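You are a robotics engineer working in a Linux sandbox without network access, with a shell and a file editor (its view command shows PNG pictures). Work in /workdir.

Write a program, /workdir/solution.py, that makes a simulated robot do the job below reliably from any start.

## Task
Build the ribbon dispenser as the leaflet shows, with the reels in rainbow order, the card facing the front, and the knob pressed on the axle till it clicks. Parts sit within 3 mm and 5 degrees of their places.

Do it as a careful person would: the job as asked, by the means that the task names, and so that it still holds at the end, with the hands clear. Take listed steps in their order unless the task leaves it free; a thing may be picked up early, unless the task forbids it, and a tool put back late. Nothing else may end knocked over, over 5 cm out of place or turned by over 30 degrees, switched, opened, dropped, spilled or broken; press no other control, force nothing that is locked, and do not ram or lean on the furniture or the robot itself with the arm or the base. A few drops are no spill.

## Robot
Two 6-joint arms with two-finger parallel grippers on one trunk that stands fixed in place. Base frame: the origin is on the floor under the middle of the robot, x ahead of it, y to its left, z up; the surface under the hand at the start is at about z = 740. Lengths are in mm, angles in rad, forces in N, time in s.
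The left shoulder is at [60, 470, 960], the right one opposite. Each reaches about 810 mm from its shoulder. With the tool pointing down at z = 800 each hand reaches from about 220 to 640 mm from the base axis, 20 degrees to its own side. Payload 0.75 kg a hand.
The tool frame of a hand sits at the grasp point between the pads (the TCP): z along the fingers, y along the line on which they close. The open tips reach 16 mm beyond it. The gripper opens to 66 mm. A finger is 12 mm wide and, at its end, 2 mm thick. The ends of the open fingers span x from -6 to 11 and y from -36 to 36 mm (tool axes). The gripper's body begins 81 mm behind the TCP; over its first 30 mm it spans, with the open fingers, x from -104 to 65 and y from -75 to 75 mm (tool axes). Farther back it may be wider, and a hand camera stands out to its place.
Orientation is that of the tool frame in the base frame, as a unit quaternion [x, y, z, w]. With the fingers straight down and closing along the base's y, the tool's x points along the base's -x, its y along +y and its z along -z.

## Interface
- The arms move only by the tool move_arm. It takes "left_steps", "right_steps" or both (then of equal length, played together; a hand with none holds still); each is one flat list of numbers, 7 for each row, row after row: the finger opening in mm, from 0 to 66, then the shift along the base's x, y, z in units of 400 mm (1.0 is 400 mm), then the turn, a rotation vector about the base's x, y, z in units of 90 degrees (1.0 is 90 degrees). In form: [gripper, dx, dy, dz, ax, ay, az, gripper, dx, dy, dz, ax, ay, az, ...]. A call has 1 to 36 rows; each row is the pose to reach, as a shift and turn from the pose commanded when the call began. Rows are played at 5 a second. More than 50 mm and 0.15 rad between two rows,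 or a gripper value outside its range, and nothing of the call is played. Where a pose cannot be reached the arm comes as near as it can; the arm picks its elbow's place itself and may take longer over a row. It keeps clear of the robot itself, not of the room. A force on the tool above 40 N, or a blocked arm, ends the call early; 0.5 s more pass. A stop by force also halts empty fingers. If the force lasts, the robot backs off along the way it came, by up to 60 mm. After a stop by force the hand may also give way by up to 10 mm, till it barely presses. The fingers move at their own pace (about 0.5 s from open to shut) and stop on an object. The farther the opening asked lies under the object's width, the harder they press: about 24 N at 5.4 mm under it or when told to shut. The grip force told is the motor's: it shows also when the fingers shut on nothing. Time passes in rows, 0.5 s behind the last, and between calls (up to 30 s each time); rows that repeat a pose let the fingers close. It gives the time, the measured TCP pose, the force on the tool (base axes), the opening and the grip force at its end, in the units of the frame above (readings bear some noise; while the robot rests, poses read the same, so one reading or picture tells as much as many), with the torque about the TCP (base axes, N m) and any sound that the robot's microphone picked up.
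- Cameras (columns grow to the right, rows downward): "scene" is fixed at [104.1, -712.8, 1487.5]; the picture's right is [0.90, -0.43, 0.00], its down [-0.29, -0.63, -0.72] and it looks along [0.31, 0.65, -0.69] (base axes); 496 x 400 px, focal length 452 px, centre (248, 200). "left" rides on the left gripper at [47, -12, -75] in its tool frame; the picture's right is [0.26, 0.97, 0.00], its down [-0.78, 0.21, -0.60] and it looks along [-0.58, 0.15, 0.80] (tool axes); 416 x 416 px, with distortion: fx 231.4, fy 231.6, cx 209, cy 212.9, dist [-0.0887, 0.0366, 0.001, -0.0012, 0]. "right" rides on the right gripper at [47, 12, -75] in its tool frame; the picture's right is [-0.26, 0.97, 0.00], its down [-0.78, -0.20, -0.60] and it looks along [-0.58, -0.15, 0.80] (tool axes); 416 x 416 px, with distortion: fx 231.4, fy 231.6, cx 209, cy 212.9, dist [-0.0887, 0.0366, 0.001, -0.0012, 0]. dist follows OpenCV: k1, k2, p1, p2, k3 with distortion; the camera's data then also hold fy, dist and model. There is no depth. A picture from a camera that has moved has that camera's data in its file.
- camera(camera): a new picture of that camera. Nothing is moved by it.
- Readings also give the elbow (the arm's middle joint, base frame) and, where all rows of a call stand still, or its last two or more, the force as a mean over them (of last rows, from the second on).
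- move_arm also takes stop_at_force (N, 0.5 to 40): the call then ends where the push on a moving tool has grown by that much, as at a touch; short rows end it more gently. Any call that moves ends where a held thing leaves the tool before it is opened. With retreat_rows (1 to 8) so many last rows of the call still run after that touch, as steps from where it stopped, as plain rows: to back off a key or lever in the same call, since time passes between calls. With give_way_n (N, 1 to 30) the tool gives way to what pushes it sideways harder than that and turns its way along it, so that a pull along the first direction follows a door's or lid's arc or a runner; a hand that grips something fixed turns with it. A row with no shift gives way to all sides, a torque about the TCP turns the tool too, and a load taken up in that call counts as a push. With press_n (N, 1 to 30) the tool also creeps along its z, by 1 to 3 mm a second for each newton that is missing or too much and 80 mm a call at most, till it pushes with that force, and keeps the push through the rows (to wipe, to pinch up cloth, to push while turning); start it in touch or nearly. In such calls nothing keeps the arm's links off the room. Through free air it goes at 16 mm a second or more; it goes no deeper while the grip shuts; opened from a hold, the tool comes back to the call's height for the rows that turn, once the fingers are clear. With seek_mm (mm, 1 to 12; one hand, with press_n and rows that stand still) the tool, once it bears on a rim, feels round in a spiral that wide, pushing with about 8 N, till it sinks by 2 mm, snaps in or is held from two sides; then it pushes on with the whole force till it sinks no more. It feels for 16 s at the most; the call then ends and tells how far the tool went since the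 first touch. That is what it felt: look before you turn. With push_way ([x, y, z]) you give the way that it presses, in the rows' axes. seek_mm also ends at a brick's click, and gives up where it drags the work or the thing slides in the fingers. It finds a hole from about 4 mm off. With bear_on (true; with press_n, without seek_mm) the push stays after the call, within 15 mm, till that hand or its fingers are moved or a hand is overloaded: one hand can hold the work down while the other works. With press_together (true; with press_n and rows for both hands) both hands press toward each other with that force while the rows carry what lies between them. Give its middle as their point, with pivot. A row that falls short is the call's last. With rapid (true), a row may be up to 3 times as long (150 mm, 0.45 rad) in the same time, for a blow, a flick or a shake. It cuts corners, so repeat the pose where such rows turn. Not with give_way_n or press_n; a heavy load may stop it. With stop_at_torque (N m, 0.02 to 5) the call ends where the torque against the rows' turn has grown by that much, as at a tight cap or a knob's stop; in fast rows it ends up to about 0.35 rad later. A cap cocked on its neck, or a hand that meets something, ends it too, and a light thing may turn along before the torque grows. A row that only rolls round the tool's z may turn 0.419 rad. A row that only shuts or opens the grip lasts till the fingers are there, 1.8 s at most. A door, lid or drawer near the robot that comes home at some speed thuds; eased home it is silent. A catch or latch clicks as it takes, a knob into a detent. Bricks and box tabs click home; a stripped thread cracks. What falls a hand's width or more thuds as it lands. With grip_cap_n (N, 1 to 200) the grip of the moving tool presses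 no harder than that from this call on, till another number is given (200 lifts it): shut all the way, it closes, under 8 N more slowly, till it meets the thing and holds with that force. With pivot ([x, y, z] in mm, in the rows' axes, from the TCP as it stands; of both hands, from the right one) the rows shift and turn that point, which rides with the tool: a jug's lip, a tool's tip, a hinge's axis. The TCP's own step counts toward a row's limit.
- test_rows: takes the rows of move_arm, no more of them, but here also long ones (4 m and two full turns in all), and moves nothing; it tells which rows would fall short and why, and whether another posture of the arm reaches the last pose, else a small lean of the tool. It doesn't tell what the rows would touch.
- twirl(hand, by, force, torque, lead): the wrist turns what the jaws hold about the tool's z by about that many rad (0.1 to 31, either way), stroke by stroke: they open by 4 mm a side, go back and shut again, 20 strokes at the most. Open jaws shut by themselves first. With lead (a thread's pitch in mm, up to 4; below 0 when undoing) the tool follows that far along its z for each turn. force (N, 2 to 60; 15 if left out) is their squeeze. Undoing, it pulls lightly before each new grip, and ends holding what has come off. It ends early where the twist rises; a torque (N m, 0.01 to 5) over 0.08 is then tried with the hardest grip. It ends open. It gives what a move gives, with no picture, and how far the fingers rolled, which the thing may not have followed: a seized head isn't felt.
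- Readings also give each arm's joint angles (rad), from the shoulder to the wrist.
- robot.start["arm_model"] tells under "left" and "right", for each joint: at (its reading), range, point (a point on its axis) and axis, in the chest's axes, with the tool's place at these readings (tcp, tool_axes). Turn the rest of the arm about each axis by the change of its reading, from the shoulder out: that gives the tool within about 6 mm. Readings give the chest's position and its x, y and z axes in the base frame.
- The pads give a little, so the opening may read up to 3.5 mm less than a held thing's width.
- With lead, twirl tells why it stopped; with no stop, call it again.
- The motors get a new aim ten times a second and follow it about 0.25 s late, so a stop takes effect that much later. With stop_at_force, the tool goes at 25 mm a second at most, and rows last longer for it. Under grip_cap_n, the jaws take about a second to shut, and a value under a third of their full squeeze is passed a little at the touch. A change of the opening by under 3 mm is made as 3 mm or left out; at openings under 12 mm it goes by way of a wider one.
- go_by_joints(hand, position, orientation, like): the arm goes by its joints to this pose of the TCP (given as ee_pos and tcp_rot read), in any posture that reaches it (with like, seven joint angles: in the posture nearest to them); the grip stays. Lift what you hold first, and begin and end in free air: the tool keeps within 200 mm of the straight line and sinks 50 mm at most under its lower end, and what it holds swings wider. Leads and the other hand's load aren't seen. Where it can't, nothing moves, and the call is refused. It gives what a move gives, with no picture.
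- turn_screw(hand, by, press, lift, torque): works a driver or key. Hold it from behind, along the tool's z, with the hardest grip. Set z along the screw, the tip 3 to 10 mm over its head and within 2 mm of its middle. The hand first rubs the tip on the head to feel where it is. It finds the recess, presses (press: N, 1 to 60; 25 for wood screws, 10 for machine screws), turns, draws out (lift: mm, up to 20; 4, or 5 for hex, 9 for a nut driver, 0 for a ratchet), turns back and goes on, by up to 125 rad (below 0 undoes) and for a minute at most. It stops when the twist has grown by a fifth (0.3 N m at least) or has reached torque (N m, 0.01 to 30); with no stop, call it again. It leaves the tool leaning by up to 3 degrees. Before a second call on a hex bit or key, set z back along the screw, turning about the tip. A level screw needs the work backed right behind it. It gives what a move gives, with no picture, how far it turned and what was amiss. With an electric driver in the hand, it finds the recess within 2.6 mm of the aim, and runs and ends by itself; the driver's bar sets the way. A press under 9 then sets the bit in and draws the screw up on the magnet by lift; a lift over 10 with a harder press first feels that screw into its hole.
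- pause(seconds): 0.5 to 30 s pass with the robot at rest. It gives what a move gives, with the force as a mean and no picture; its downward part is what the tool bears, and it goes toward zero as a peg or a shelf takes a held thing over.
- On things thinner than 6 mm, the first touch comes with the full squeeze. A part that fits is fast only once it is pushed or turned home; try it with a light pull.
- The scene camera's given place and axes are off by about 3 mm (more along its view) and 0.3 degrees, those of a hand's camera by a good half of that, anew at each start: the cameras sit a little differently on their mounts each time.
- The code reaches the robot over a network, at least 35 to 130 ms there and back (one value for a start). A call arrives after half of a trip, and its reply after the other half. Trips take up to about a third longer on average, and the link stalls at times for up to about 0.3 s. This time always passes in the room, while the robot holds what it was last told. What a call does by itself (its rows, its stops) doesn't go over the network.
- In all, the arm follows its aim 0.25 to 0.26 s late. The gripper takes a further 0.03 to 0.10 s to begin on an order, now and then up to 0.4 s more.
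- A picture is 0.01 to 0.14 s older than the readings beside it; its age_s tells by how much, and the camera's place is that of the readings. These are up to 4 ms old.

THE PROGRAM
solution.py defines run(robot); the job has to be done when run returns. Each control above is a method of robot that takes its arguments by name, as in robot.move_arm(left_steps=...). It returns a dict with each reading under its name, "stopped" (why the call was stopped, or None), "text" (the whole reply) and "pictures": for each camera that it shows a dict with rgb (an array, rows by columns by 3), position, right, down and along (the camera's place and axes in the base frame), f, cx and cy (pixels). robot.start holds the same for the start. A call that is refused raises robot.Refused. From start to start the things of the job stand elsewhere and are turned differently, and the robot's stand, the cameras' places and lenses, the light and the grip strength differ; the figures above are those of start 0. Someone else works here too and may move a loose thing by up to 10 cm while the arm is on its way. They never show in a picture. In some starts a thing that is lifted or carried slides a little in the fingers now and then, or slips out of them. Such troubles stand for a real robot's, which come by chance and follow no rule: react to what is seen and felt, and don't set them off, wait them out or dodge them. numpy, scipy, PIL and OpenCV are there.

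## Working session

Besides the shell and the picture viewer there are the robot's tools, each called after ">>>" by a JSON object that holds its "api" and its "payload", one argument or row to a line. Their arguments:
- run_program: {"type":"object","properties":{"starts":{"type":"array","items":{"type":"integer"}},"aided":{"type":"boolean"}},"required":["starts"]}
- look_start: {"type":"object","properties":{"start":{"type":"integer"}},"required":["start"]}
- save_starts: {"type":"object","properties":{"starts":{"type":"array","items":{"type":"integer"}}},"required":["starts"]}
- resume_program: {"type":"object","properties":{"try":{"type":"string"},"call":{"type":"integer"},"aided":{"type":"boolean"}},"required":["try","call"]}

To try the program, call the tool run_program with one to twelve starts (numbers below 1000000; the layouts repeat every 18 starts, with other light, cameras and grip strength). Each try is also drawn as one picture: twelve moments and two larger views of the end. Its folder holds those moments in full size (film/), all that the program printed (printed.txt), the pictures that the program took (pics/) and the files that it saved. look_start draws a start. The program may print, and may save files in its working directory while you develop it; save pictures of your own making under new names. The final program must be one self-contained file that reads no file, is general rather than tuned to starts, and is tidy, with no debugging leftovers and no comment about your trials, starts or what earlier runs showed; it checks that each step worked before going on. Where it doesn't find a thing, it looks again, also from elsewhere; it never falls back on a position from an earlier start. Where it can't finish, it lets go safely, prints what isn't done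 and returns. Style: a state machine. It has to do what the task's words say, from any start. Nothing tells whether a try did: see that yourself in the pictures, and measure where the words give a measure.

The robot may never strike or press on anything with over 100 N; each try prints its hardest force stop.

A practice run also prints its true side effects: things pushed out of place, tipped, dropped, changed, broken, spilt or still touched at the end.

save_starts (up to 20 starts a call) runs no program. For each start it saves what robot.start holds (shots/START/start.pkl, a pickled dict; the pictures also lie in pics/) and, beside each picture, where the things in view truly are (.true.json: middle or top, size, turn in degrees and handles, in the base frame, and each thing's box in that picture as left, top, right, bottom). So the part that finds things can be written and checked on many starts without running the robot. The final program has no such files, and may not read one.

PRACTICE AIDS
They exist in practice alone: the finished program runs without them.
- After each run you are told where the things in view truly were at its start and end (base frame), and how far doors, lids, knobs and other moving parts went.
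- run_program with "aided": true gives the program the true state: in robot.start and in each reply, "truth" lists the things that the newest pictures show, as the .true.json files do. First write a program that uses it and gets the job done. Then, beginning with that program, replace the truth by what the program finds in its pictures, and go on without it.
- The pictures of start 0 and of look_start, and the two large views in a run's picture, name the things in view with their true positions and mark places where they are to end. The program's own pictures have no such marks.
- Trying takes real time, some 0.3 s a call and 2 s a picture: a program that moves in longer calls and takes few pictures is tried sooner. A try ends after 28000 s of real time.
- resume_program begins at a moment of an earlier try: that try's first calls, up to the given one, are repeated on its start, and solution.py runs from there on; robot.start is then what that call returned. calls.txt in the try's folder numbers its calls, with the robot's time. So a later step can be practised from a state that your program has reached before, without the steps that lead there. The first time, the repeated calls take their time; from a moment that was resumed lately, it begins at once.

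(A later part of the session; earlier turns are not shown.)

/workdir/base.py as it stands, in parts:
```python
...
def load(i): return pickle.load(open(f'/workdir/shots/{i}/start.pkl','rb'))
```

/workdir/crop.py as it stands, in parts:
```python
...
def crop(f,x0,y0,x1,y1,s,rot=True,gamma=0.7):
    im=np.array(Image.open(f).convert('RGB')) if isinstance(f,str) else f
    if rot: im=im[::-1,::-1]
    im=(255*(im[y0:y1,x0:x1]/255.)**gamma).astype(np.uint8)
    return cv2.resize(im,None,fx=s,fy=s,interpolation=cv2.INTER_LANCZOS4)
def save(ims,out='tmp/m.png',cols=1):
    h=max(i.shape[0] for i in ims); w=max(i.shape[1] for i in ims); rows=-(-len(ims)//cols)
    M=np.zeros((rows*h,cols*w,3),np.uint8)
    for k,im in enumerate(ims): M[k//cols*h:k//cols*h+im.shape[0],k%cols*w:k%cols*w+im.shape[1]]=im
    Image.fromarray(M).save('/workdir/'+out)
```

```bash
cd /workdir && cat vis.py && cat base.py crop.py mont.py e6.py
```

```text
from xlib import *
class View:
    def __init__(s,pic):
        s.rgb=np.ascontiguousarray(pic['rgb']); s.im=s.rgb.astype(np.float32)
        s.f=np.array([pic['f'],pic.get('fy',pic['f'])]); s.c=np.array([pic['cx'],pic['cy']],float)
        s.k=np.array(pic.get('dist',np.zeros(5)),float); s.T=cam_T(pic)
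        s.h,s.w=s.rgb.shape[:2]; s.blocked=np.zeros((s.h,s.w),bool)
    def project(s,X):
        z=np.maximum(X[...,2],1.); x=X[...,0]/z; y=X[...,1]/z
        r=np.minimum(x*x+y*y,3.); k=s.k; g=1+k[0]*r+k[1]*r*r
        return np.stack([x*g+2*k[2]*x*y+k[3]*(r+2*x*x),y*g+k[2]*(r+2*y*y)+2*k[3]*x*y],-1)*s.f+s.c
    def sample(s,uv,im=None):
        uv=uv.astype(np.float32)
        return cv2.remap(s.im if im is None else im,uv[...,0],uv[...,1],cv2.INTER_CUBIC,borderMode=cv2.BORDER_REPLICATE)
def apply(T,X): return X@T[:3,:3].T+T[:3,3]
class Solid:
    "loft through rings of equal length"
    def __init__(s,rings,smooth=False,occ=True,edges=True,tag=0):
        R=np.array(rings,float); m,n,_=R.shape; s.V=R.reshape(-1,3); c=s.V.mean(0); s.occ=occ; s.tag=tag
        F=[list(range(n)),list(range((m-1)*n,m*n))]+[[a*n+i,a*n+(i+1)%n,(a+1)*n+(i+1)%n,(a+1)*n+i] for a in range(m-1) for i in range(n)]
        N=[]
        for f in F:
            p=s.V[f]; v=unit(np.cross(p-p.mean(0),np.roll(p,-1,0)-p.mean(0)).sum(0)); v*=np.sign(v@(p.mean(0)-c)); N.append(np.r_[v,v@p.mean(0)])
        s.planes=np.array(N); s.F=F
        side=lambda a,i:2+a*n+i%n
        s.E=[]
        if edges:
            for a in range(m):
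                for i in range(n):
                    s.E.append((a*n+i,a*n+(i+1)%n,0 if a==0 else side(a-1,i),1 if a==m-1 else side(a,i),False))
                    if a<m-1: s.E.append((a*n+i,(a+1)*n+i,side(a,i-1),side(a,i),smooth))
def ring(profile,axis,at):
    return np.insert(np.array(profile,float),axis,at,axis=1)
def prism(profile,axis,lo,hi,**k): return Solid([ring(profile,axis,lo),ring(profile,axis,hi)],**k)
def rect(x0,x1,y0,y1): return [(x0,y0),(x1,y0),(x1,y1),(x0,y1)]
def box(x0,x1,y0,y1,z0,z1,**k): return prism(rect(x0,x1,y0,y1),2,z0,z1,**k)
def circle(c,r,n=24):
    a=np.arange(n)*2*np.pi/n; return np.c_[c[0]+r*np.cos(a),c[1]+r*np.sin(a)]
def lathe(c,axis,steps,n=24,**k): return Solid([ring(circle(c,r,n),axis,a) for a,r in steps],smooth=True,**k)
class Model:
    def __init__(s,solids,marks=(),step=2.,counts=None):
        s.solids=solids; P=[];t=[];A=[];B=[];sm=[];tag=[];s.counts=[]
        def add(p,q,a,b,smooth,g):
            n=max(1,int(round(np.linalg.norm(q-p)/step))) if counts is None else counts[len(s.counts)]; s.counts.append(n)
            P.append(p+np.outer((np.arange(n)+.5)/n,q-p))
            for L,v in ((t,unit(q-p)),(A,a),(B,b),(sm,smooth),(tag,g)): L.extend([v]*n)
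        for o in solids:
            for i,j,a,b,smooth in o.E: add(o.V[i],o.V[j],o.planes[a,:3],o.planes[b,:3],smooth,o.tag)
        for loop,normal in marks:
            for p,q in zip(loop,np.roll(loop,-1,0)): add(p,q,normal,normal,False,0)
        s.P=np.vstack(P); s.t,s.A,s.B,s.smooth,s.tag=(np.array(v) for v in (t,A,B,sm,tag))
        occ=[o for o in solids if o.occ]
        s.planes=np.vstack([o.planes for o in occ]).astype(np.float32); s.first=np.cumsum([0]+[len(o.planes) for o in occ[:-1]])
    def hides(s,eye,X,skin=.15):
        d=(X-eye).astype(np.float32)@s.planes[:,:3].T; n=(s.planes[:,3]-skin-s.planes[:,:3]@eye).astype(np.float32)
        d[np.abs(d)<1e-6]=1e-6; u=n/d
        lo=np.maximum.reduceat(np.where(d<0,u,0),s.first,axis=1); hi=np.minimum.reduceat(np.where(d>0,u,1),s.first,axis=1)
        return (np.maximum(lo,0)<np.minimum(hi,1)).any(1)
    def visible(s,view,T,others=()):
        eye=inv(T)[:3,3]; e=eye-s.P; e/=np.linalg.norm(e,axis=1)[:,None]
        a=(s.A*e).sum(1); b=(s.B*e).sum(1)
        k=np.where(s.smooth,a*b<0,np.maximum(a,b)>.03)
        X=apply(T,s.P); uv=view.project(X)
        k&=(X[:,2]>20)&(uv>4).all(1)&(uv<[view.w-5,view.h-5]).all(1)
        i=np.flatnonzero(k); q=np.rint(uv[i]).astype(int); i=i[~view.blocked[q[:,1],q[:,0]]]
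        if len(i): i=i[~s.hides(eye,s.P[i])]
        for m,Tm in others:
            if len(i): i=i[~m.hides(inv(Tm)[:3,3],apply(inv(Tm),X[i]),-1.)]
        return i
def normals(view,T,model,i):
    uv=view.project(apply(T,model.P[i])); t=view.project(apply(T,model.P[i]+model.t[i]*.5))-uv
    L=np.linalg.norm(t,axis=1); t/=L[:,None]+1e-9
    return uv,t,np.c_[-t[:,1],t[:,0]],L*2
def find_edges(view,uv,t,n,reach):
    o=np.arange(-reach-1.5,reach+1.6,.5)
    p=sum(view.sample(uv[:,None]+n[:,None]*o[None,:,None]+t[:,None]*w) for w in (-1.,0,1.))/3
    g=np.linalg.norm(p[:,4:]-p[:,:-4]+p[:,3:-1]-p[:,1:-3],axis=2)/2; o=o[2:-2]
    lum=np.linalg.norm(p[:,2:-2],axis=2)
    a,b,c=g[:,:-2],g[:,1:-1],g[:,2:]
    peak=(b>a)&(b>=c); st=b/(lum[:,1:-1]*.06+5)
    off=o[1:-1]+.5*np.clip((a-c)/(2*(a-2*b+c)-1e-9),-.5,.5)
    sc=np.where(peak,np.minimum(st,3)*np.exp(-.5*(off/(.7*reach))**2),0); j=sc.argmax(1); r=np.arange(len(uv))
    return off[r,j],np.where(peak[r,j],st[r,j],0)
def exp6(d): return T_of(rv(d[:3]),d[3:])
def crowded(uv,n,gap=2.2):
    from scipy.spatial import cKDTree
    p=cKDTree(uv).query_pairs(3.6,output_type='ndarray'); out=np.zeros(len(uv),bool)
    if len(p):
        a,b=p.T; d=np.abs(((uv[a]-uv[b])*n[a]).sum(1)); k=(np.abs((n[a]*n[b]).sum(1))>.95)&(d>.45)&(d<gap)
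        out[a[k]]=out[b[k]]=True
    return out
def fit(view,model,T,reaches=(10,8,6,4,3,2,2,2),others=(),sig=(.2,.2,.2,30,30,30)):
    T0=T.copy(); W0=np.diag(1/np.array(sig)**2)
    for it,reach in enumerate(reaches):
        i=model.visible(view,T,others); uv,t,n,L=normals(view,T,model,i)
        off,st=find_edges(view,uv,t,n,reach); w=np.clip(st-.5,0,1)*np.where(crowded(uv,n),.3,1)*np.minimum(L,1)
        P=model.P[i]; J=np.stack([((view.project(apply(T@exp6(e*1e-3),P))-uv)*n).sum(1)*1e3 for e in np.eye(6)],1)
        E=inv(T0)@T; e0=np.r_[logR(E[:3,:3]),E[:3,3]]; d=np.zeros(6)
        for s in (reach,reach*.6,reach*.4,reach*.3):
            r=off-J@d; ww=w/(1+(r/s)**2)**2; H=(J.T*ww)@J+W0; d=np.linalg.solve(H,(J.T*ww)@off-W0@e0)
        T=T@exp6(d)
    return T,dict(i=i,uv=uv,n=n,off=off-J@d,w=w,q=np.mean((np.abs(off-J@d)<1)&(st>1)),H=H)
def dark_mask(view):
    g=cv2.GaussianBlur(view.im,(0,0),1.5); m=((g.max(2)<75)&(g[...,0]<g[...,2]*1.35+6)).astype(np.uint8)
    m=cv2.morphologyEx(m,cv2.MORPH_OPEN,np.ones((7,7)))
    return cv2.dilate(m,np.ones((9,9)))>0
def overlay(view,items,s=3,box=None,gamma=.7):
    im=cv2.resize((255*(view.rgb/255.)**gamma).astype(np.uint8),None,fx=s,fy=s,interpolation=cv2.INTER_CUBIC)
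    U=[]
    for k,(m,T) in enumerate(items):
        i=m.visible(view,T,[x for j,x in enumerate(items) if j!=k]); uv=view.project(apply(T,m.P[i])); U.append(uv)
        for p in (uv+.5)*s-.5: cv2.circle(im,(int(round(p[0]*4)),int(round(p[1]*4))),4,[(0,255,255),(255,0,255),(0,255,0)][k%3],-1,8,2)
    if box is None:
        U=np.vstack(U); box=np.r_[np.maximum(U.min(0)-8,0),U.max(0)+8].astype(int)
    return im[box[1]*s:box[3]*s,box[0]*s:box[2]*s][::-1,::-1].copy()
def bundle(build,P,obs,free,reach=2.5,iters=3,step=2.,verbose=True,others=None):
    "obs: list of [view,T]; refines the free parameters and the poses"
    for _ in range(iters):
        M=build(P,step=step); dM=[(build({**P,k:P[k]+.05},step=step,counts=M.counts).P-M.P)/.05 for k in free]
        H=np.eye(len(free))*.3; g=np.zeros(len(free)); Q=[]
        for o in obs:
            o[1],r=fit(o[0],M,o[1],(reach,reach)); v,T=o[:2]; i=r['i']; X=M.P[i]; uv=v.project(apply(T,X)); n=r['n']; Q.append(r['q'])
            J=np.stack([((v.project(apply(T@exp6(e*1e-3),X))-uv)*n).sum(1)*1e3 for e in np.eye(6)],1)
            K=np.stack([((v.project(apply(T,X+d[i]*.05))-uv)*n).sum(1)*20 for d in dM],1)
            w=r['w']/(1+(r['off']/(reach*.45))**2)**2; A=inv((J.T*w)@J+np.eye(6)*1e-3); B=(K.T*w)@J
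            H+=(K.T*w)@K-B@A@B.T; g+=(K.T*w)@r['off']-B@A@((J.T*w)@r['off'])
        d=np.linalg.solve(H,g)
        for k,x in zip(free,d): P[k]=P[k]+float(x)
    if verbose: print({k:round(P[k],2) for k in free},'q',np.round(np.percentile(Q,[0,25,50,100]),2),'weak',[k for k,x in zip(free,np.diag(inv(H))) if x>.01])
    return P
import pickle, json, numpy as np, cv2
from scipy.spatial.transform import Rotation as Rot
def unit(v):
    v=np.asarray(v,float); return v/np.linalg.norm(v)
def rv(v): return Rot.from_rotvec(v).as_matrix()
def T_of(R,p):
    T=np.eye(4); T[:3,:3]=R; T[:3,3]=p; return T
def cam_T(pic):
    R=np.array([pic['right'],pic['down'],pic['along']],float).T
    u,_,vt=np.linalg.svd(R)
    return T_of(u@vt,pic['position'])
def ray(pic,uv):
    K=np.array([[pic['f'],0,pic['cx']],[0,pic.get('fy',pic['f']),pic['cy']],[0,0,1.]])
    d=np.array(pic.get('dist',np.zeros(5)),float)
    n=cv2.undistortPoints(np.array(uv,float).reshape(-1,1,2),K,d).reshape(-1,2)
    return np.c_[n,np.ones(len(n))]
def on_z(pic,uv,z,T=None):
    T=cam_T(pic) if T is None else T
    d=ray(pic,uv)@T[:3,:3].T
    return T[:3,3]+d*((z-T[2,3])/d[:,2])[:,None]
def load(i): return pickle.load(open(f'/workdir/shots/{i}/start.pkl','rb'))
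import sys, numpy as np, cv2
from PIL import Image
def crop(f,x0,y0,x1,y1,s,rot=True,gamma=0.7):
    im=np.array(Image.open(f).convert('RGB')) if isinstance(f,str) else f
    if rot: im=im[::-1,::-1]
    im=(255*(im[y0:y1,x0:x1]/255.)**gamma).astype(np.uint8)
    return cv2.resize(im,None,fx=s,fy=s,interpolation=cv2.INTER_LANCZOS4)
def save(ims,out='tmp/m.png',cols=1):
    h=max(i.shape[0] for i in ims); w=max(i.shape[1] for i in ims); rows=-(-len(ims)//cols)
    M=np.zeros((rows*h,cols*w,3),np.uint8)
    for k,im in enumerate(ims): M[k//cols*h:k//cols*h+im.shape[0],k%cols*w:k%cols*w+im.shape[1]]=im
    Image.fromarray(M).save('/workdir/'+out)
import sys, numpy as np, cv2, glob
from PIL import Image
def mont(files,out,cols=3,scale=1.5,rot=False):
    ims=[]
    for f in files:
        im=np.array(Image.open(f).convert('RGB'))
        if rot: im=im[::-1,::-1].copy()
        im=cv2.resize(im,None,fx=scale,fy=scale,interpolation=cv2.INTER_CUBIC)
        cv2.putText(im,f.split('/')[-1][:-4],(5,18),0,0.6,(255,0,255),2)
        ims.append(im)
    h=max(i.shape[0] for i in ims); w=max(i.shape[1] for i in ims)
    rows=-(-len(ims)//cols)
    M=np.zeros((rows*h,cols*w,3),np.uint8)
    for k,im in enumerate(ims): M[k//cols*h:k//cols*h+im.shape[0],k%cols*w:k%cols*w+im.shape[1]]=im
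    Image.fromarray(M).save(out)
if __name__=='__main__':
    mont(sys.argv[5:],sys.argv[1],int(sys.argv[2]),float(sys.argv[3]),sys.argv[4]=='r')
def run(robot):
    L=Arm(robot,'left'); R=Arm(robot,'right')
    tr=robot.start['truth']
    jgo(L,T_of(DOWN,[300,400,1050])); jgo(R,T_of(DOWN,[300,-400,1050]))
    rc=np.mean([t['centre'] for t in tr if 'reel' in t['name']],0); dc=np.mean([t['centre'] for t in tr if 'divider' in t['name']],0)
    rng=np.random.default_rng(1)
    for A,side,c,tg,zm in ((L,1,rc,[(-133,61,-10),(-130,-75,-12),(-133,61,-10),(-130,-75,-12),(-47,-90,0),(-47,90,0),(0,0,0)],812),(R,-1,dc,[(0,114,-10),(0,-114,-15),(-90,115,-20),(-90,-115,-20),(-165,100,-20),(-165,-100,-20),(-80,0,-20)],835)):
        V=[]
        while len(V)<28:
            k=len(V)%7; tgt=c+tg[k]
            yaw=rng.uniform(-130,130)-side*20; tilt=rng.uniform(-10,48)
            T=aim(A,tgt,orient(yaw,tilt),rng.uniform(110,160) if k<6 else 300,(209,rng.uniform(80,130)))
            if ok(side,T,590) and T[2,3]>zm-(20 if k>1 and side<0 and T[0,3]<dc[0]-60 and abs(yaw)<60 else 0) and T[0,3]<rc[0]+90 and ik(side,T)[0][4]>.35: V.append((yaw,T))
        V.sort(key=lambda v:v[0])
        survey(A,[v[1] for v in V],'mat',800)
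        H=A.cmd.copy(); H[2,3]=920; 
        if ok(side,H): jgo(A,H)
        jgo(A,T_of(DOWN,[300,400*side,1050]))
    jgo(L,aim(L,[350,-50,975],orient(-75,50),170,(209,100)))
    for g,yaws in ((66.,(-60,-30,15,60,105)),(14.,(150,105,60,15))):
        R.grip=g
        for y in yaws:
            jgo(R,T_of(orient(y,0),[350,-50,950])); shot(L,'hand'); shot(R,'self')
    for g in (0.,3.,8.,20.,30.,46.):
        R.grip=L.grip=g; play(R,[R.cmd]*4); play(L,[L.cmd]*4); shot(L,'hand'); shot(R,'self')
    dump()
```

```bash
cd /workdir && ls start0 start0/pics runs/008_start17 runs/008_start17/pics | head -120; cat shots/0/pics/*scene*.true.json | head -150
```

```text
runs/008_start17:
calls.txt
film
film.png
log.pkl
pics
printed.txt
solution.py

runs/008_start17/pics:
000_left.json
000_left.png
000_right.json
000_right.png
000_scene.json
000_scene.png
008_left.json
008_left.png
013_left.json
013_left.png
017_left.json
017_left.png
022_left.json
022_left.png
027_left.json
027_left.png
030_left.json
030_left.png
034_left.json
034_left.png
038_left.json
038_left.png
043_left.json
043_left.png
048_left.json
048_left.png
053_left.json
053_left.png
057_left.json
057_left.png
062_left.json
062_left.png
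067_left.json
067_left.png
071_left.json
071_left.png
076_left.json
076_left.png
081_left.json
081_left.png
085_left.json
085_left.png
090_left.json
090_left.png
095_left.json
095_left.png
100_left.json
100_left.png
104_left.json
104_left.png
109_left.json
109_left.png
114_left.json
114_left.png
118_left.json
118_left.png
123_left.json
123_left.png
128_left.json
128_left.png
132_left.json
132_left.png
140_right.json
140_right.png
144_right.json
144_right.png
149_right.json
149_right.png
153_right.json
153_right.png
158_right.json
158_right.png
162_right.json
162_right.png
167_right.json
167_right.png
171_right.json
171_right.png
176_right.json
176_right.png
180_right.json
180_right.png
185_right.json
185_right.png
189_right.json
189_right.png
193_right.json
193_right.png
198_right.json
198_right.png
202_right.json
202_right.png
207_right.json
207_right.png
211_right.json
211_right.png
215_right.json
215_right.png
220_right.json
220_right.png
224_right.json
224_right.png
228_right.json
228_right.png
233_right.json
233_right.png
237_right.json
237_right.png
242_right.json
242_right.png
{"time_s": 0.0, "things": [{"name": "ribbon stand", "centre": [409.0, -47.0, 776.0], "size": [216.0, 110.0, 72.0], "yaw": 149.0, "tilt": 0, "foot_top_z": [740.0, 811.0], "box": [194, 187, 293, 233]}, {"name": "ribbon reel", "centre": [515.0, 331.0, 772.0], "size": [50.0, 50.0, 14.0], "yaw": 179.0, "tilt": 90, "foot_top_z": [747.0, 798.0]}, {"name": "ribbon reel", "centre": [419.0, 272.0, 772.0], "size": [50.0, 50.0, 14.0], "yaw": 179.0, "tilt": 90, "foot_top_z": [747.0, 798.0], "box": [190, 117, 209, 135]}, {"name": "ribbon reel", "centre": [514.0, 211.0, 772.0], "size": [50.0, 50.0, 14.0], "yaw": 179.0, "tilt": 90, "foot_top_z": [747.0, 798.0], "box": [234, 121, 250, 137]}, {"name": "ribbon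 reel", "centre": [420.0, 392.0, 772.0], "size": [50.0, 50.0, 14.0], "yaw": 179.0, "tilt": 90, "foot_top_z": [747.0, 798.0], "box": [176, 96, 194, 113]}, {"name": "ribbon reel", "centre": [419.0, 212.0, 772.0], "size": [50.0, 50.0, 14.0], "yaw": 179.0, "tilt": 90, "foot_top_z": [747.0, 798.0], "box": [197, 129, 217, 147]}, {"name": "ribbon reel", "centre": [514.0, 271.0, 772.0], "size": [50.0, 50.0, 14.0], "yaw": 179.0, "tilt": 90, "foot_top_z": [747.0, 798.0], "box": [222, 110, 240, 123]}, {"name": "ribbon reel", "centre": [420.0, 332.0, 772.0], "size": [50.0, 50.0, 14.0], "yaw": 179.0, "tilt": 90, "foot_top_z": [747.0, 798.0], "box": [183, 106, 201, 123]}, {"name": "ribbon reel", "centre": [515.0, 391.0, 772.0], "size": [50.0, 50.0, 14.0], "yaw": 179.0, "tilt": 90, "foot_top_z": [747.0, 798.0], "box": [209, 89, 216, 105]}, {"name": "plywood divider", "centre": [525.0, -212.0, 782.0], "size": [52.0, 3.0, 70.0], "yaw": 2.0, "tilt": 0, "foot_top_z": [747.0, 817.0], "box": [316, 219, 340, 244]}, {"name": "plywood divider", "centre": [526.0, -250.0, 782.0], "size": [52.0, 3.0, 70.0], "yaw": 2.0, "tilt": 0, "foot_top_z": [747.0, 817.0], "box": [327, 231, 350, 257]}, {"name": "plywood divider", "centre": [528.0, -288.0, 782.0], "size": [52.0, 3.0, 70.0], "yaw": 2.0, "tilt": 0, "foot_top_z": [747.0, 817.0], "box": [337, 244, 362, 270]}, {"name": "plywood divider", "centre": [529.0, -326.0, 782.0], "size": [52.0, 3.0, 70.0], "yaw": 2.0, "tilt": 0, "foot_top_z": [747.0, 817.0], "box": [349, 258, 374, 285]}, {"name": "plywood divider", "centre": [530.0, -364.0, 782.0], "size": [52.0, 3.0, 70.0], "yaw": 2.0, "tilt": 0, "foot_top_z": [747.0, 817.0], "box": [361, 273, 387, 299]}, {"name": "plywood divider", "centre": [532.0, -402.0, 782.0], "size": [52.0, 3.0, 70.0], "yaw": 2.0, "tilt":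 0, "foot_top_z": [747.0, 817.0], "box": [373, 288, 400, 315]}, {"name": "plywood divider", "centre": [533.0, -440.0, 782.0], "size": [52.0, 3.0, 70.0], "yaw": 2.0, "tilt": 0, "foot_top_z": [747.0, 817.0], "box": [387, 305, 415, 332]}]}
```

View /workdir/start0/pics/000_scene.png

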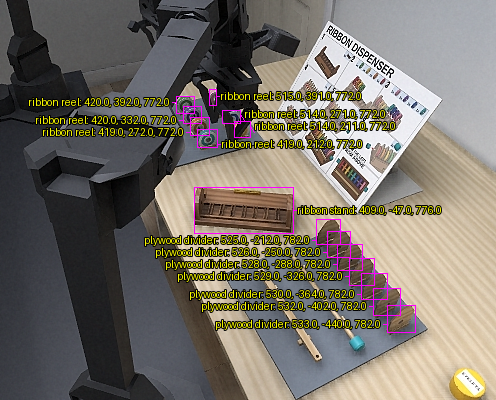

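```bash
cd /workdir && F=$(ls runs/008_start17/pics/*_left.png | sed -n 2,29p); python3 mont.py tmp/m.png 4 1.0 r $(echo "$F" | head -16); python3 mont.py tmp/m2.png 4 1.0 r $(echo "$F" | tail -12)
```

```text
(no output)
```

View /workdir/tmp/m.png

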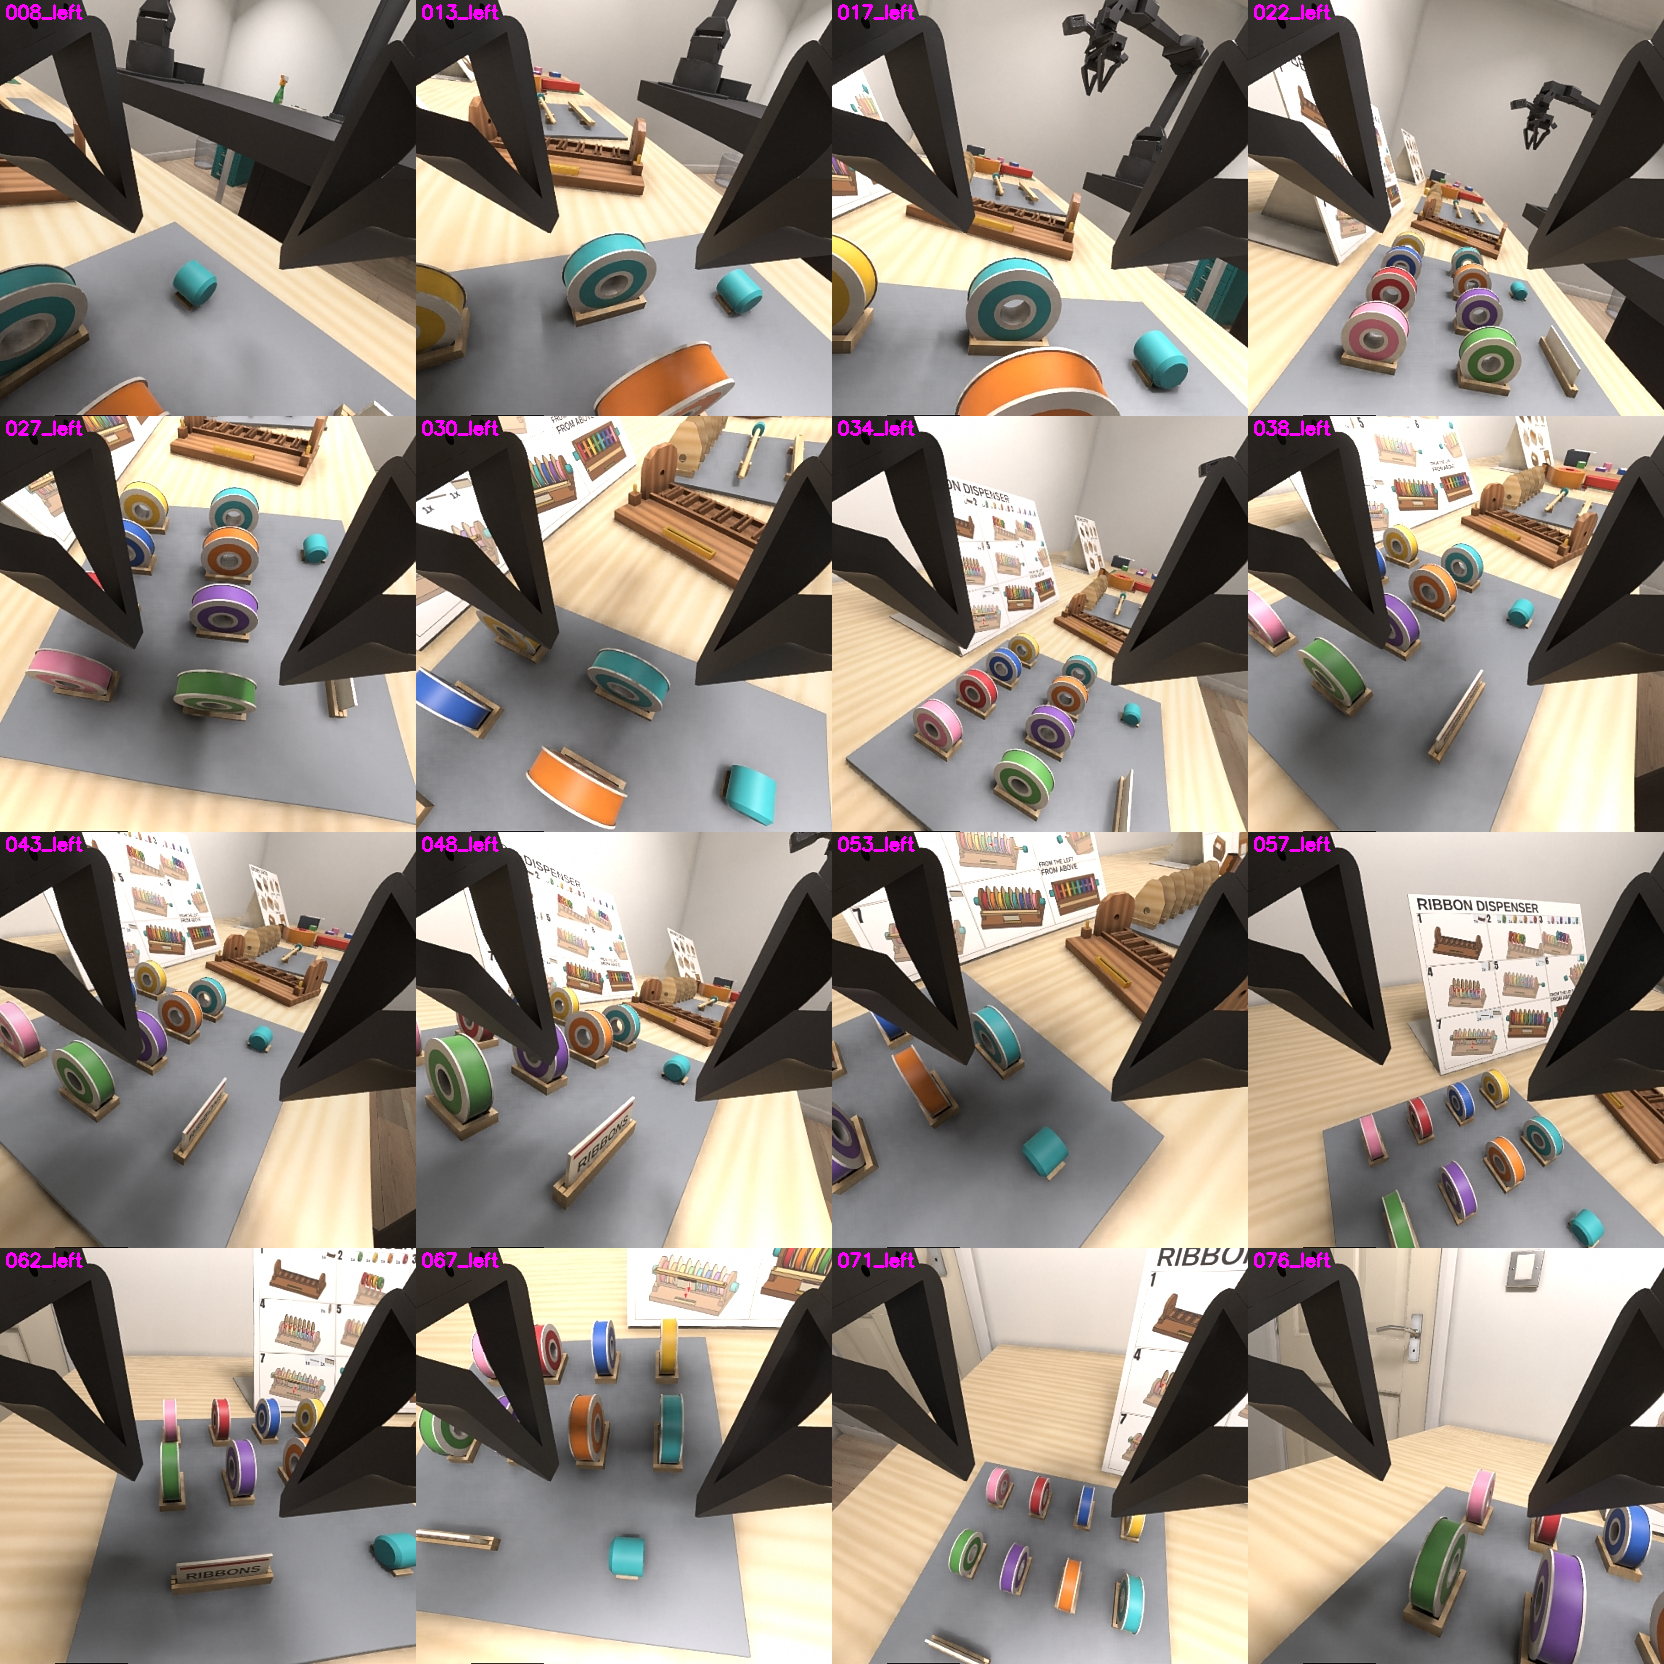

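```bash
cd /workdir && F=$(ls runs/008_start17/pics/*_right.png | sed -n 2,29p); python3 mont.py tmp/m.png 4 1.0 r $(echo "$F" | head -16); python3 mont.py tmp/m3.png 4 1.0 r $(echo "$F" | tail -12)
```

```text
(no output)
```

View /workdir/tmp/m2.png

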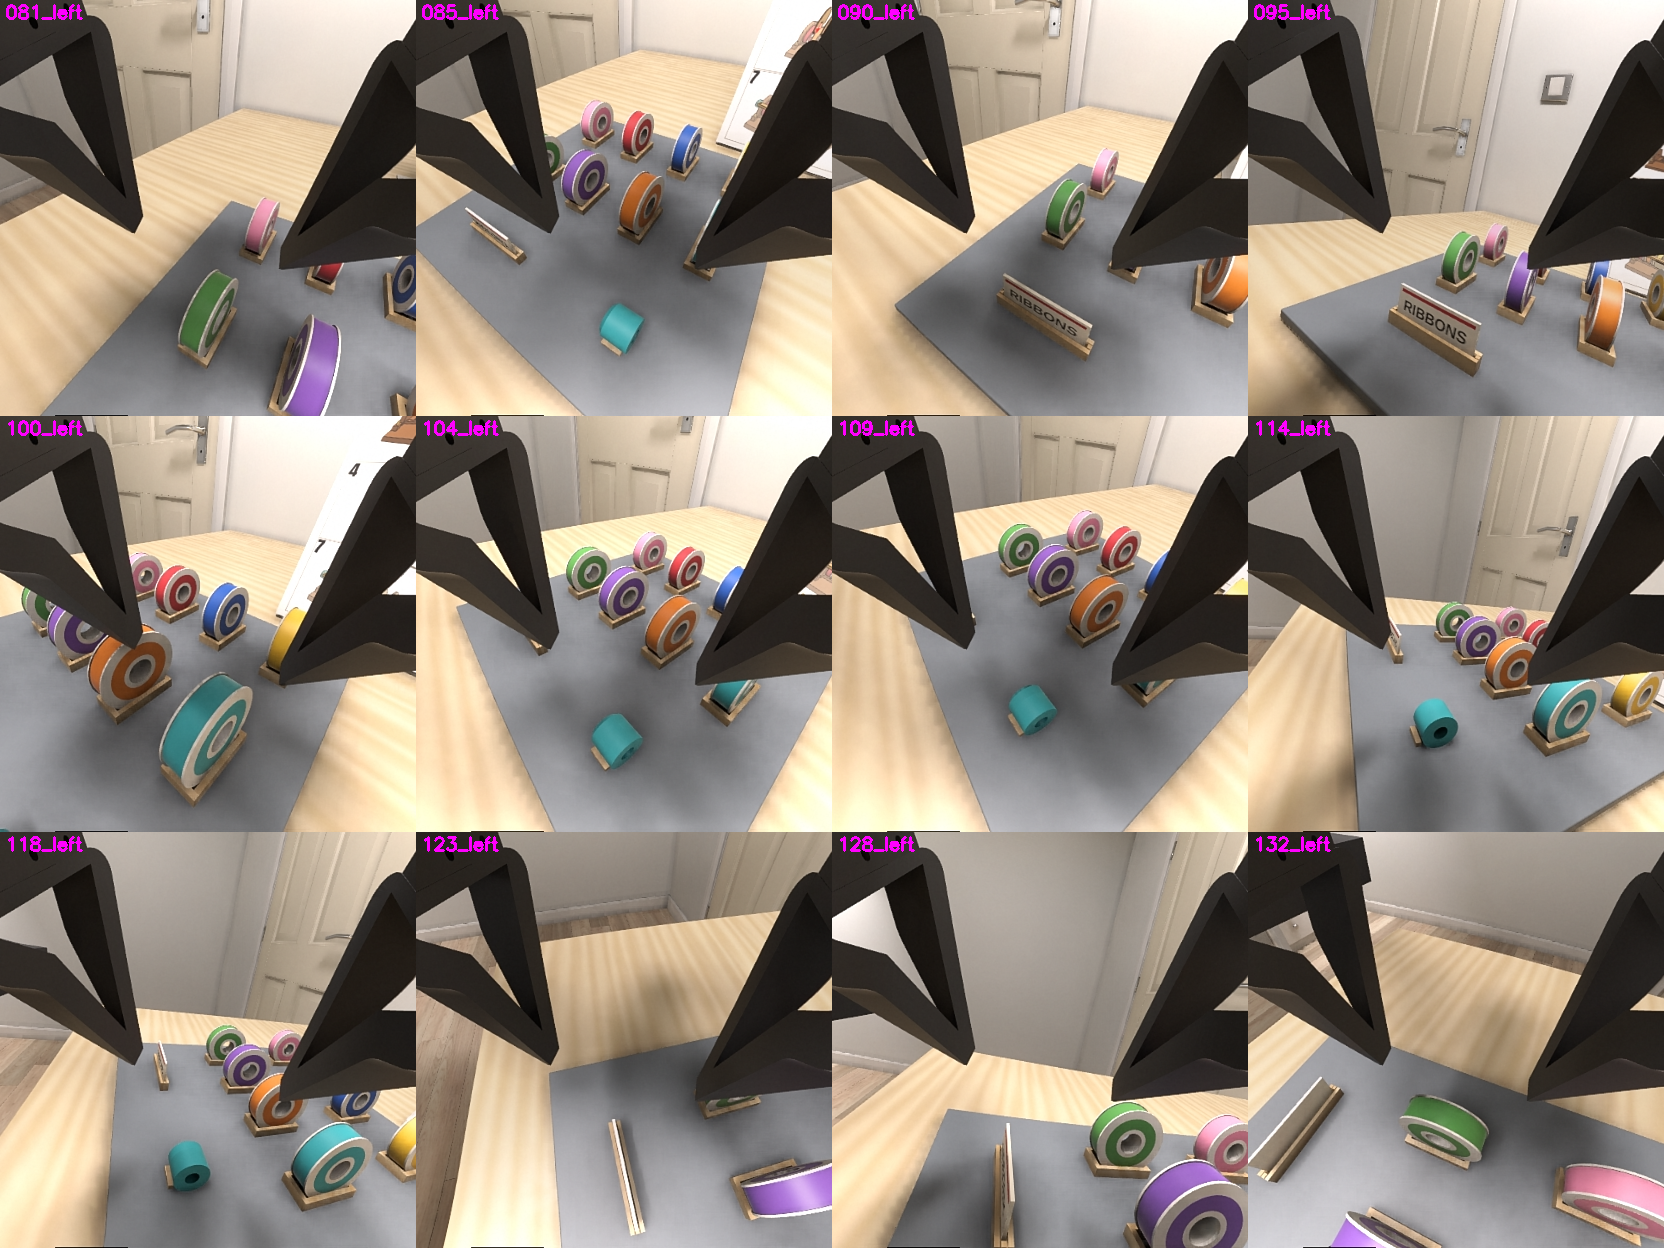

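View /workdir/tmp/m.png

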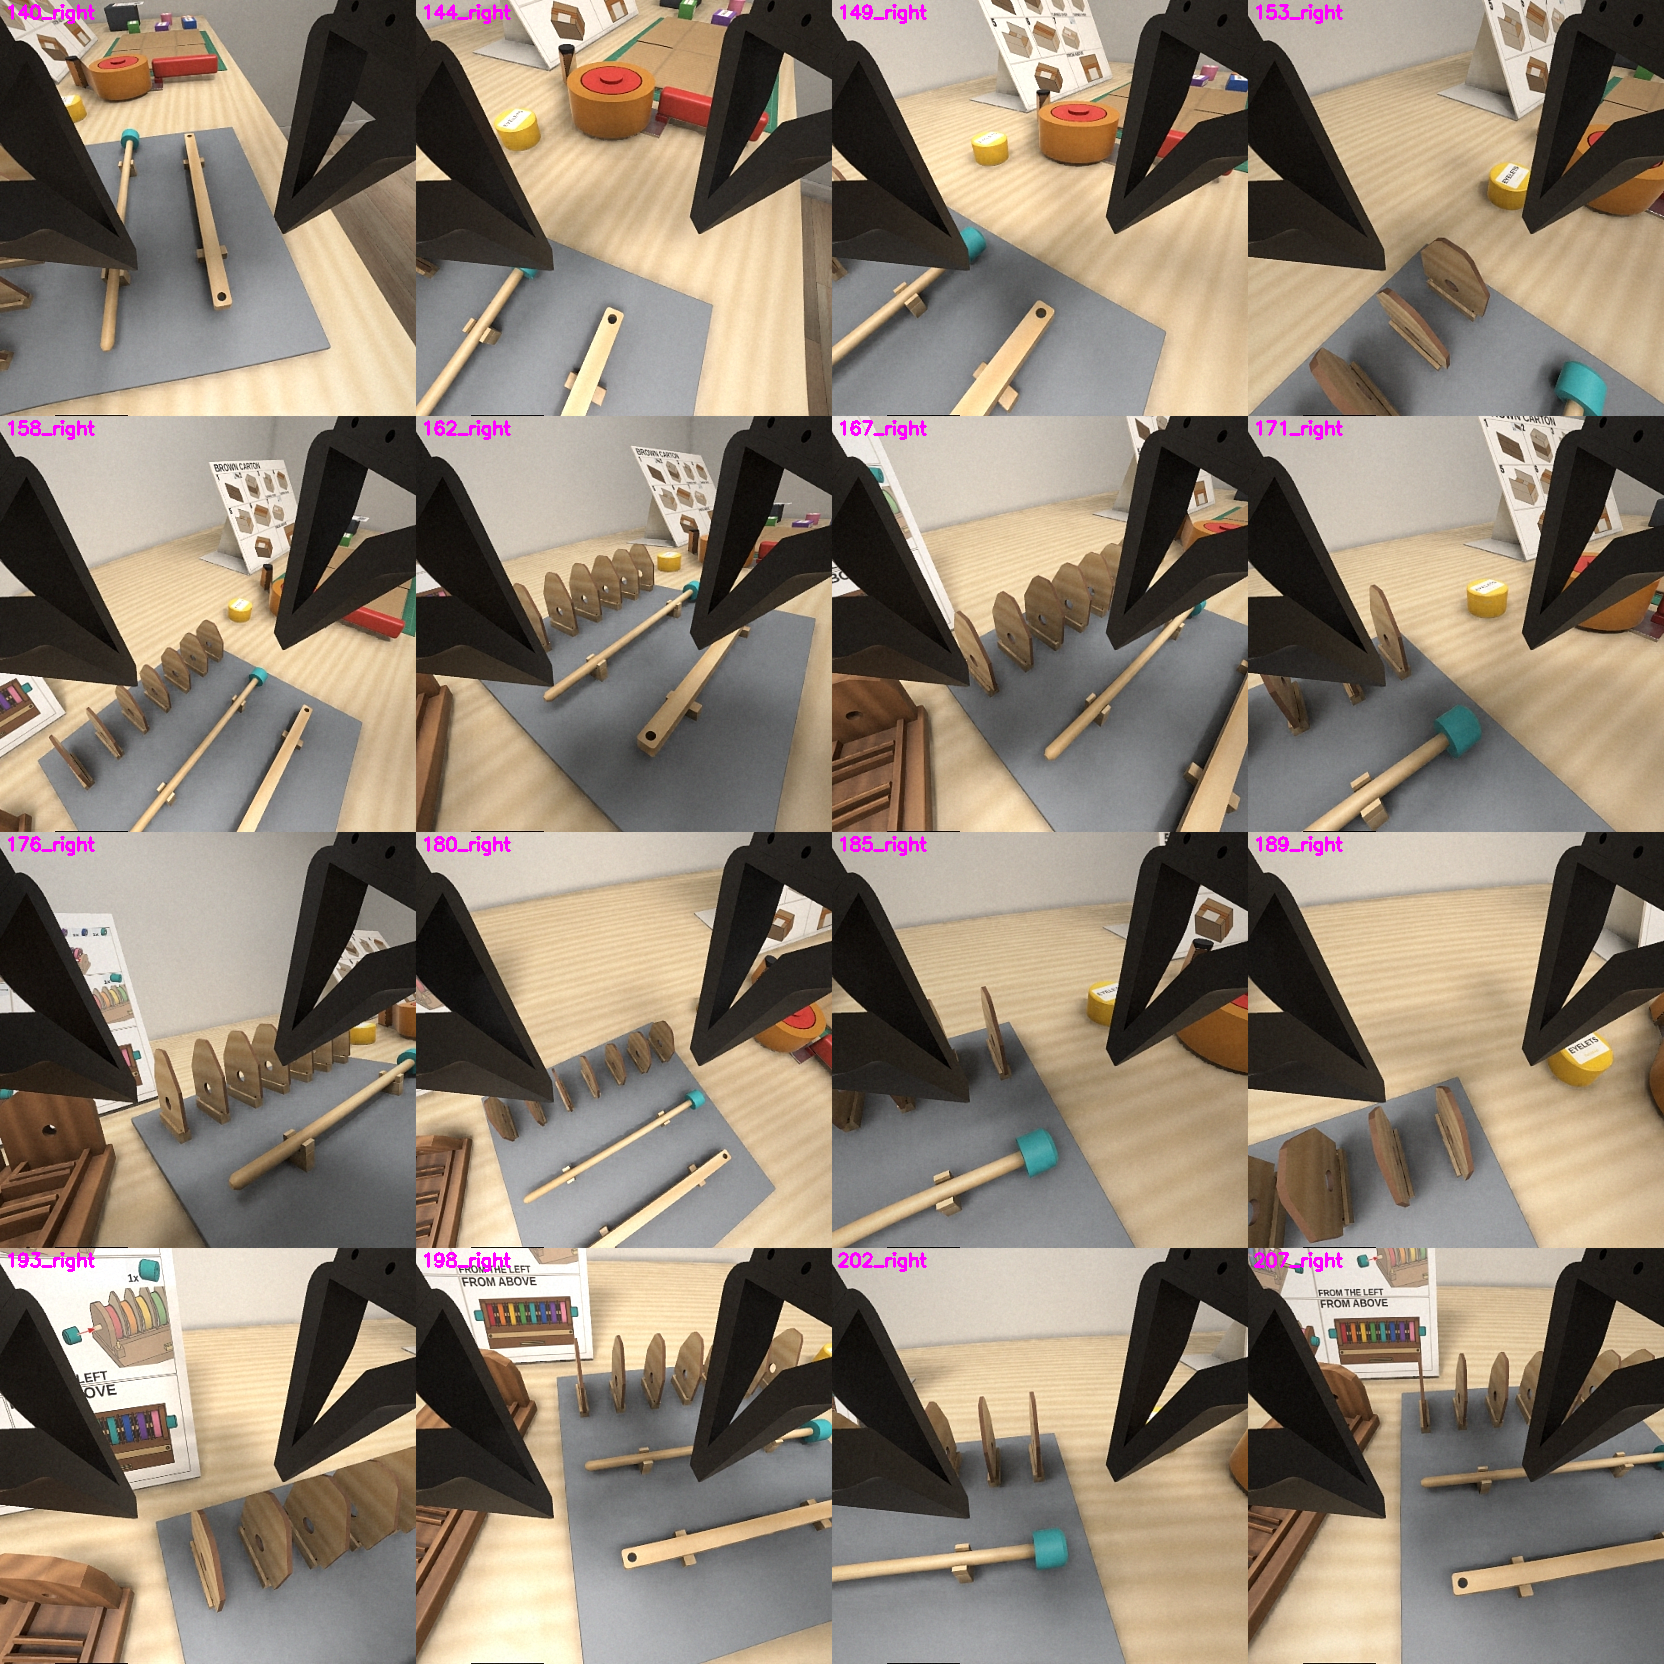

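```bash
cd /workdir && cat > t4.py <<'E'
from vis import *
from crop import *
L=pickle.load(open('runs/008_start17/log.pkl','rb'))
H=[l for l in L if l[0]=='hand']; S=[l for l in L if l[0]=='self']
for k,(h,s) in enumerate(zip(H,S)): print(k,h[3]['left_grip_width'],s[3]['right_grip_width'],h[2]['pictures'].keys())
p=H[8][2]['pictures']['left']; print({k:v for k,v in p.items() if k!='rgb'})
save([crop(H[k][2]['pictures']['left']['rgb'],0,0,416,300,2,gamma=.45) for k in (8,14,13,12)],cols=2)
save([crop(H[k][2]['pictures']['left']['rgb'],100,130,330,416,2,gamma=.45) for k in (0,1,2,3,4,5,6,7)],'tmp/m2.png',cols=4)
E
python3 t4.py
```

```text
0 65.9 65.9 dict_keys(['left'])
1 65.9 65.9 dict_keys(['left'])
2 65.9 65.9 dict_keys(['left'])
3 65.9 65.9 dict_keys(['left'])
4 65.9 65.9 dict_keys(['left'])
5 65.9 13.8 dict_keys(['left'])
6 65.9 13.8 dict_keys(['left'])
7 65.9 13.8 dict_keys(['left'])
8 65.9 13.8 dict_keys(['left'])
9 0.0 0.0 dict_keys(['left'])
10 1.9 1.9 dict_keys(['left'])
11 8.1 8.1 dict_keys(['left'])
12 20.0 20.0 dict_keys(['left'])
13 30.0 30.0 dict_keys(['left'])
14 45.9 45.9 dict_keys(['left'])
{'position': array([ 241.1,   61.5, 1059.2]), 'right': array([ 0.9435,  0.2383, -0.2304]), 'down': array([ 0.2432, -0.0258,  0.9696]), 'along': array([ 0.2251, -0.9708, -0.0823]), 'f': 231.4, 'cx': 209.0, 'cy': 212.9, 'fy': 231.6, 'dist': array([-0.0887,  0.0366,  0.001 , -0.0012,  0.    ]), 'model': 'radial', 'age_s': 0.048}
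```

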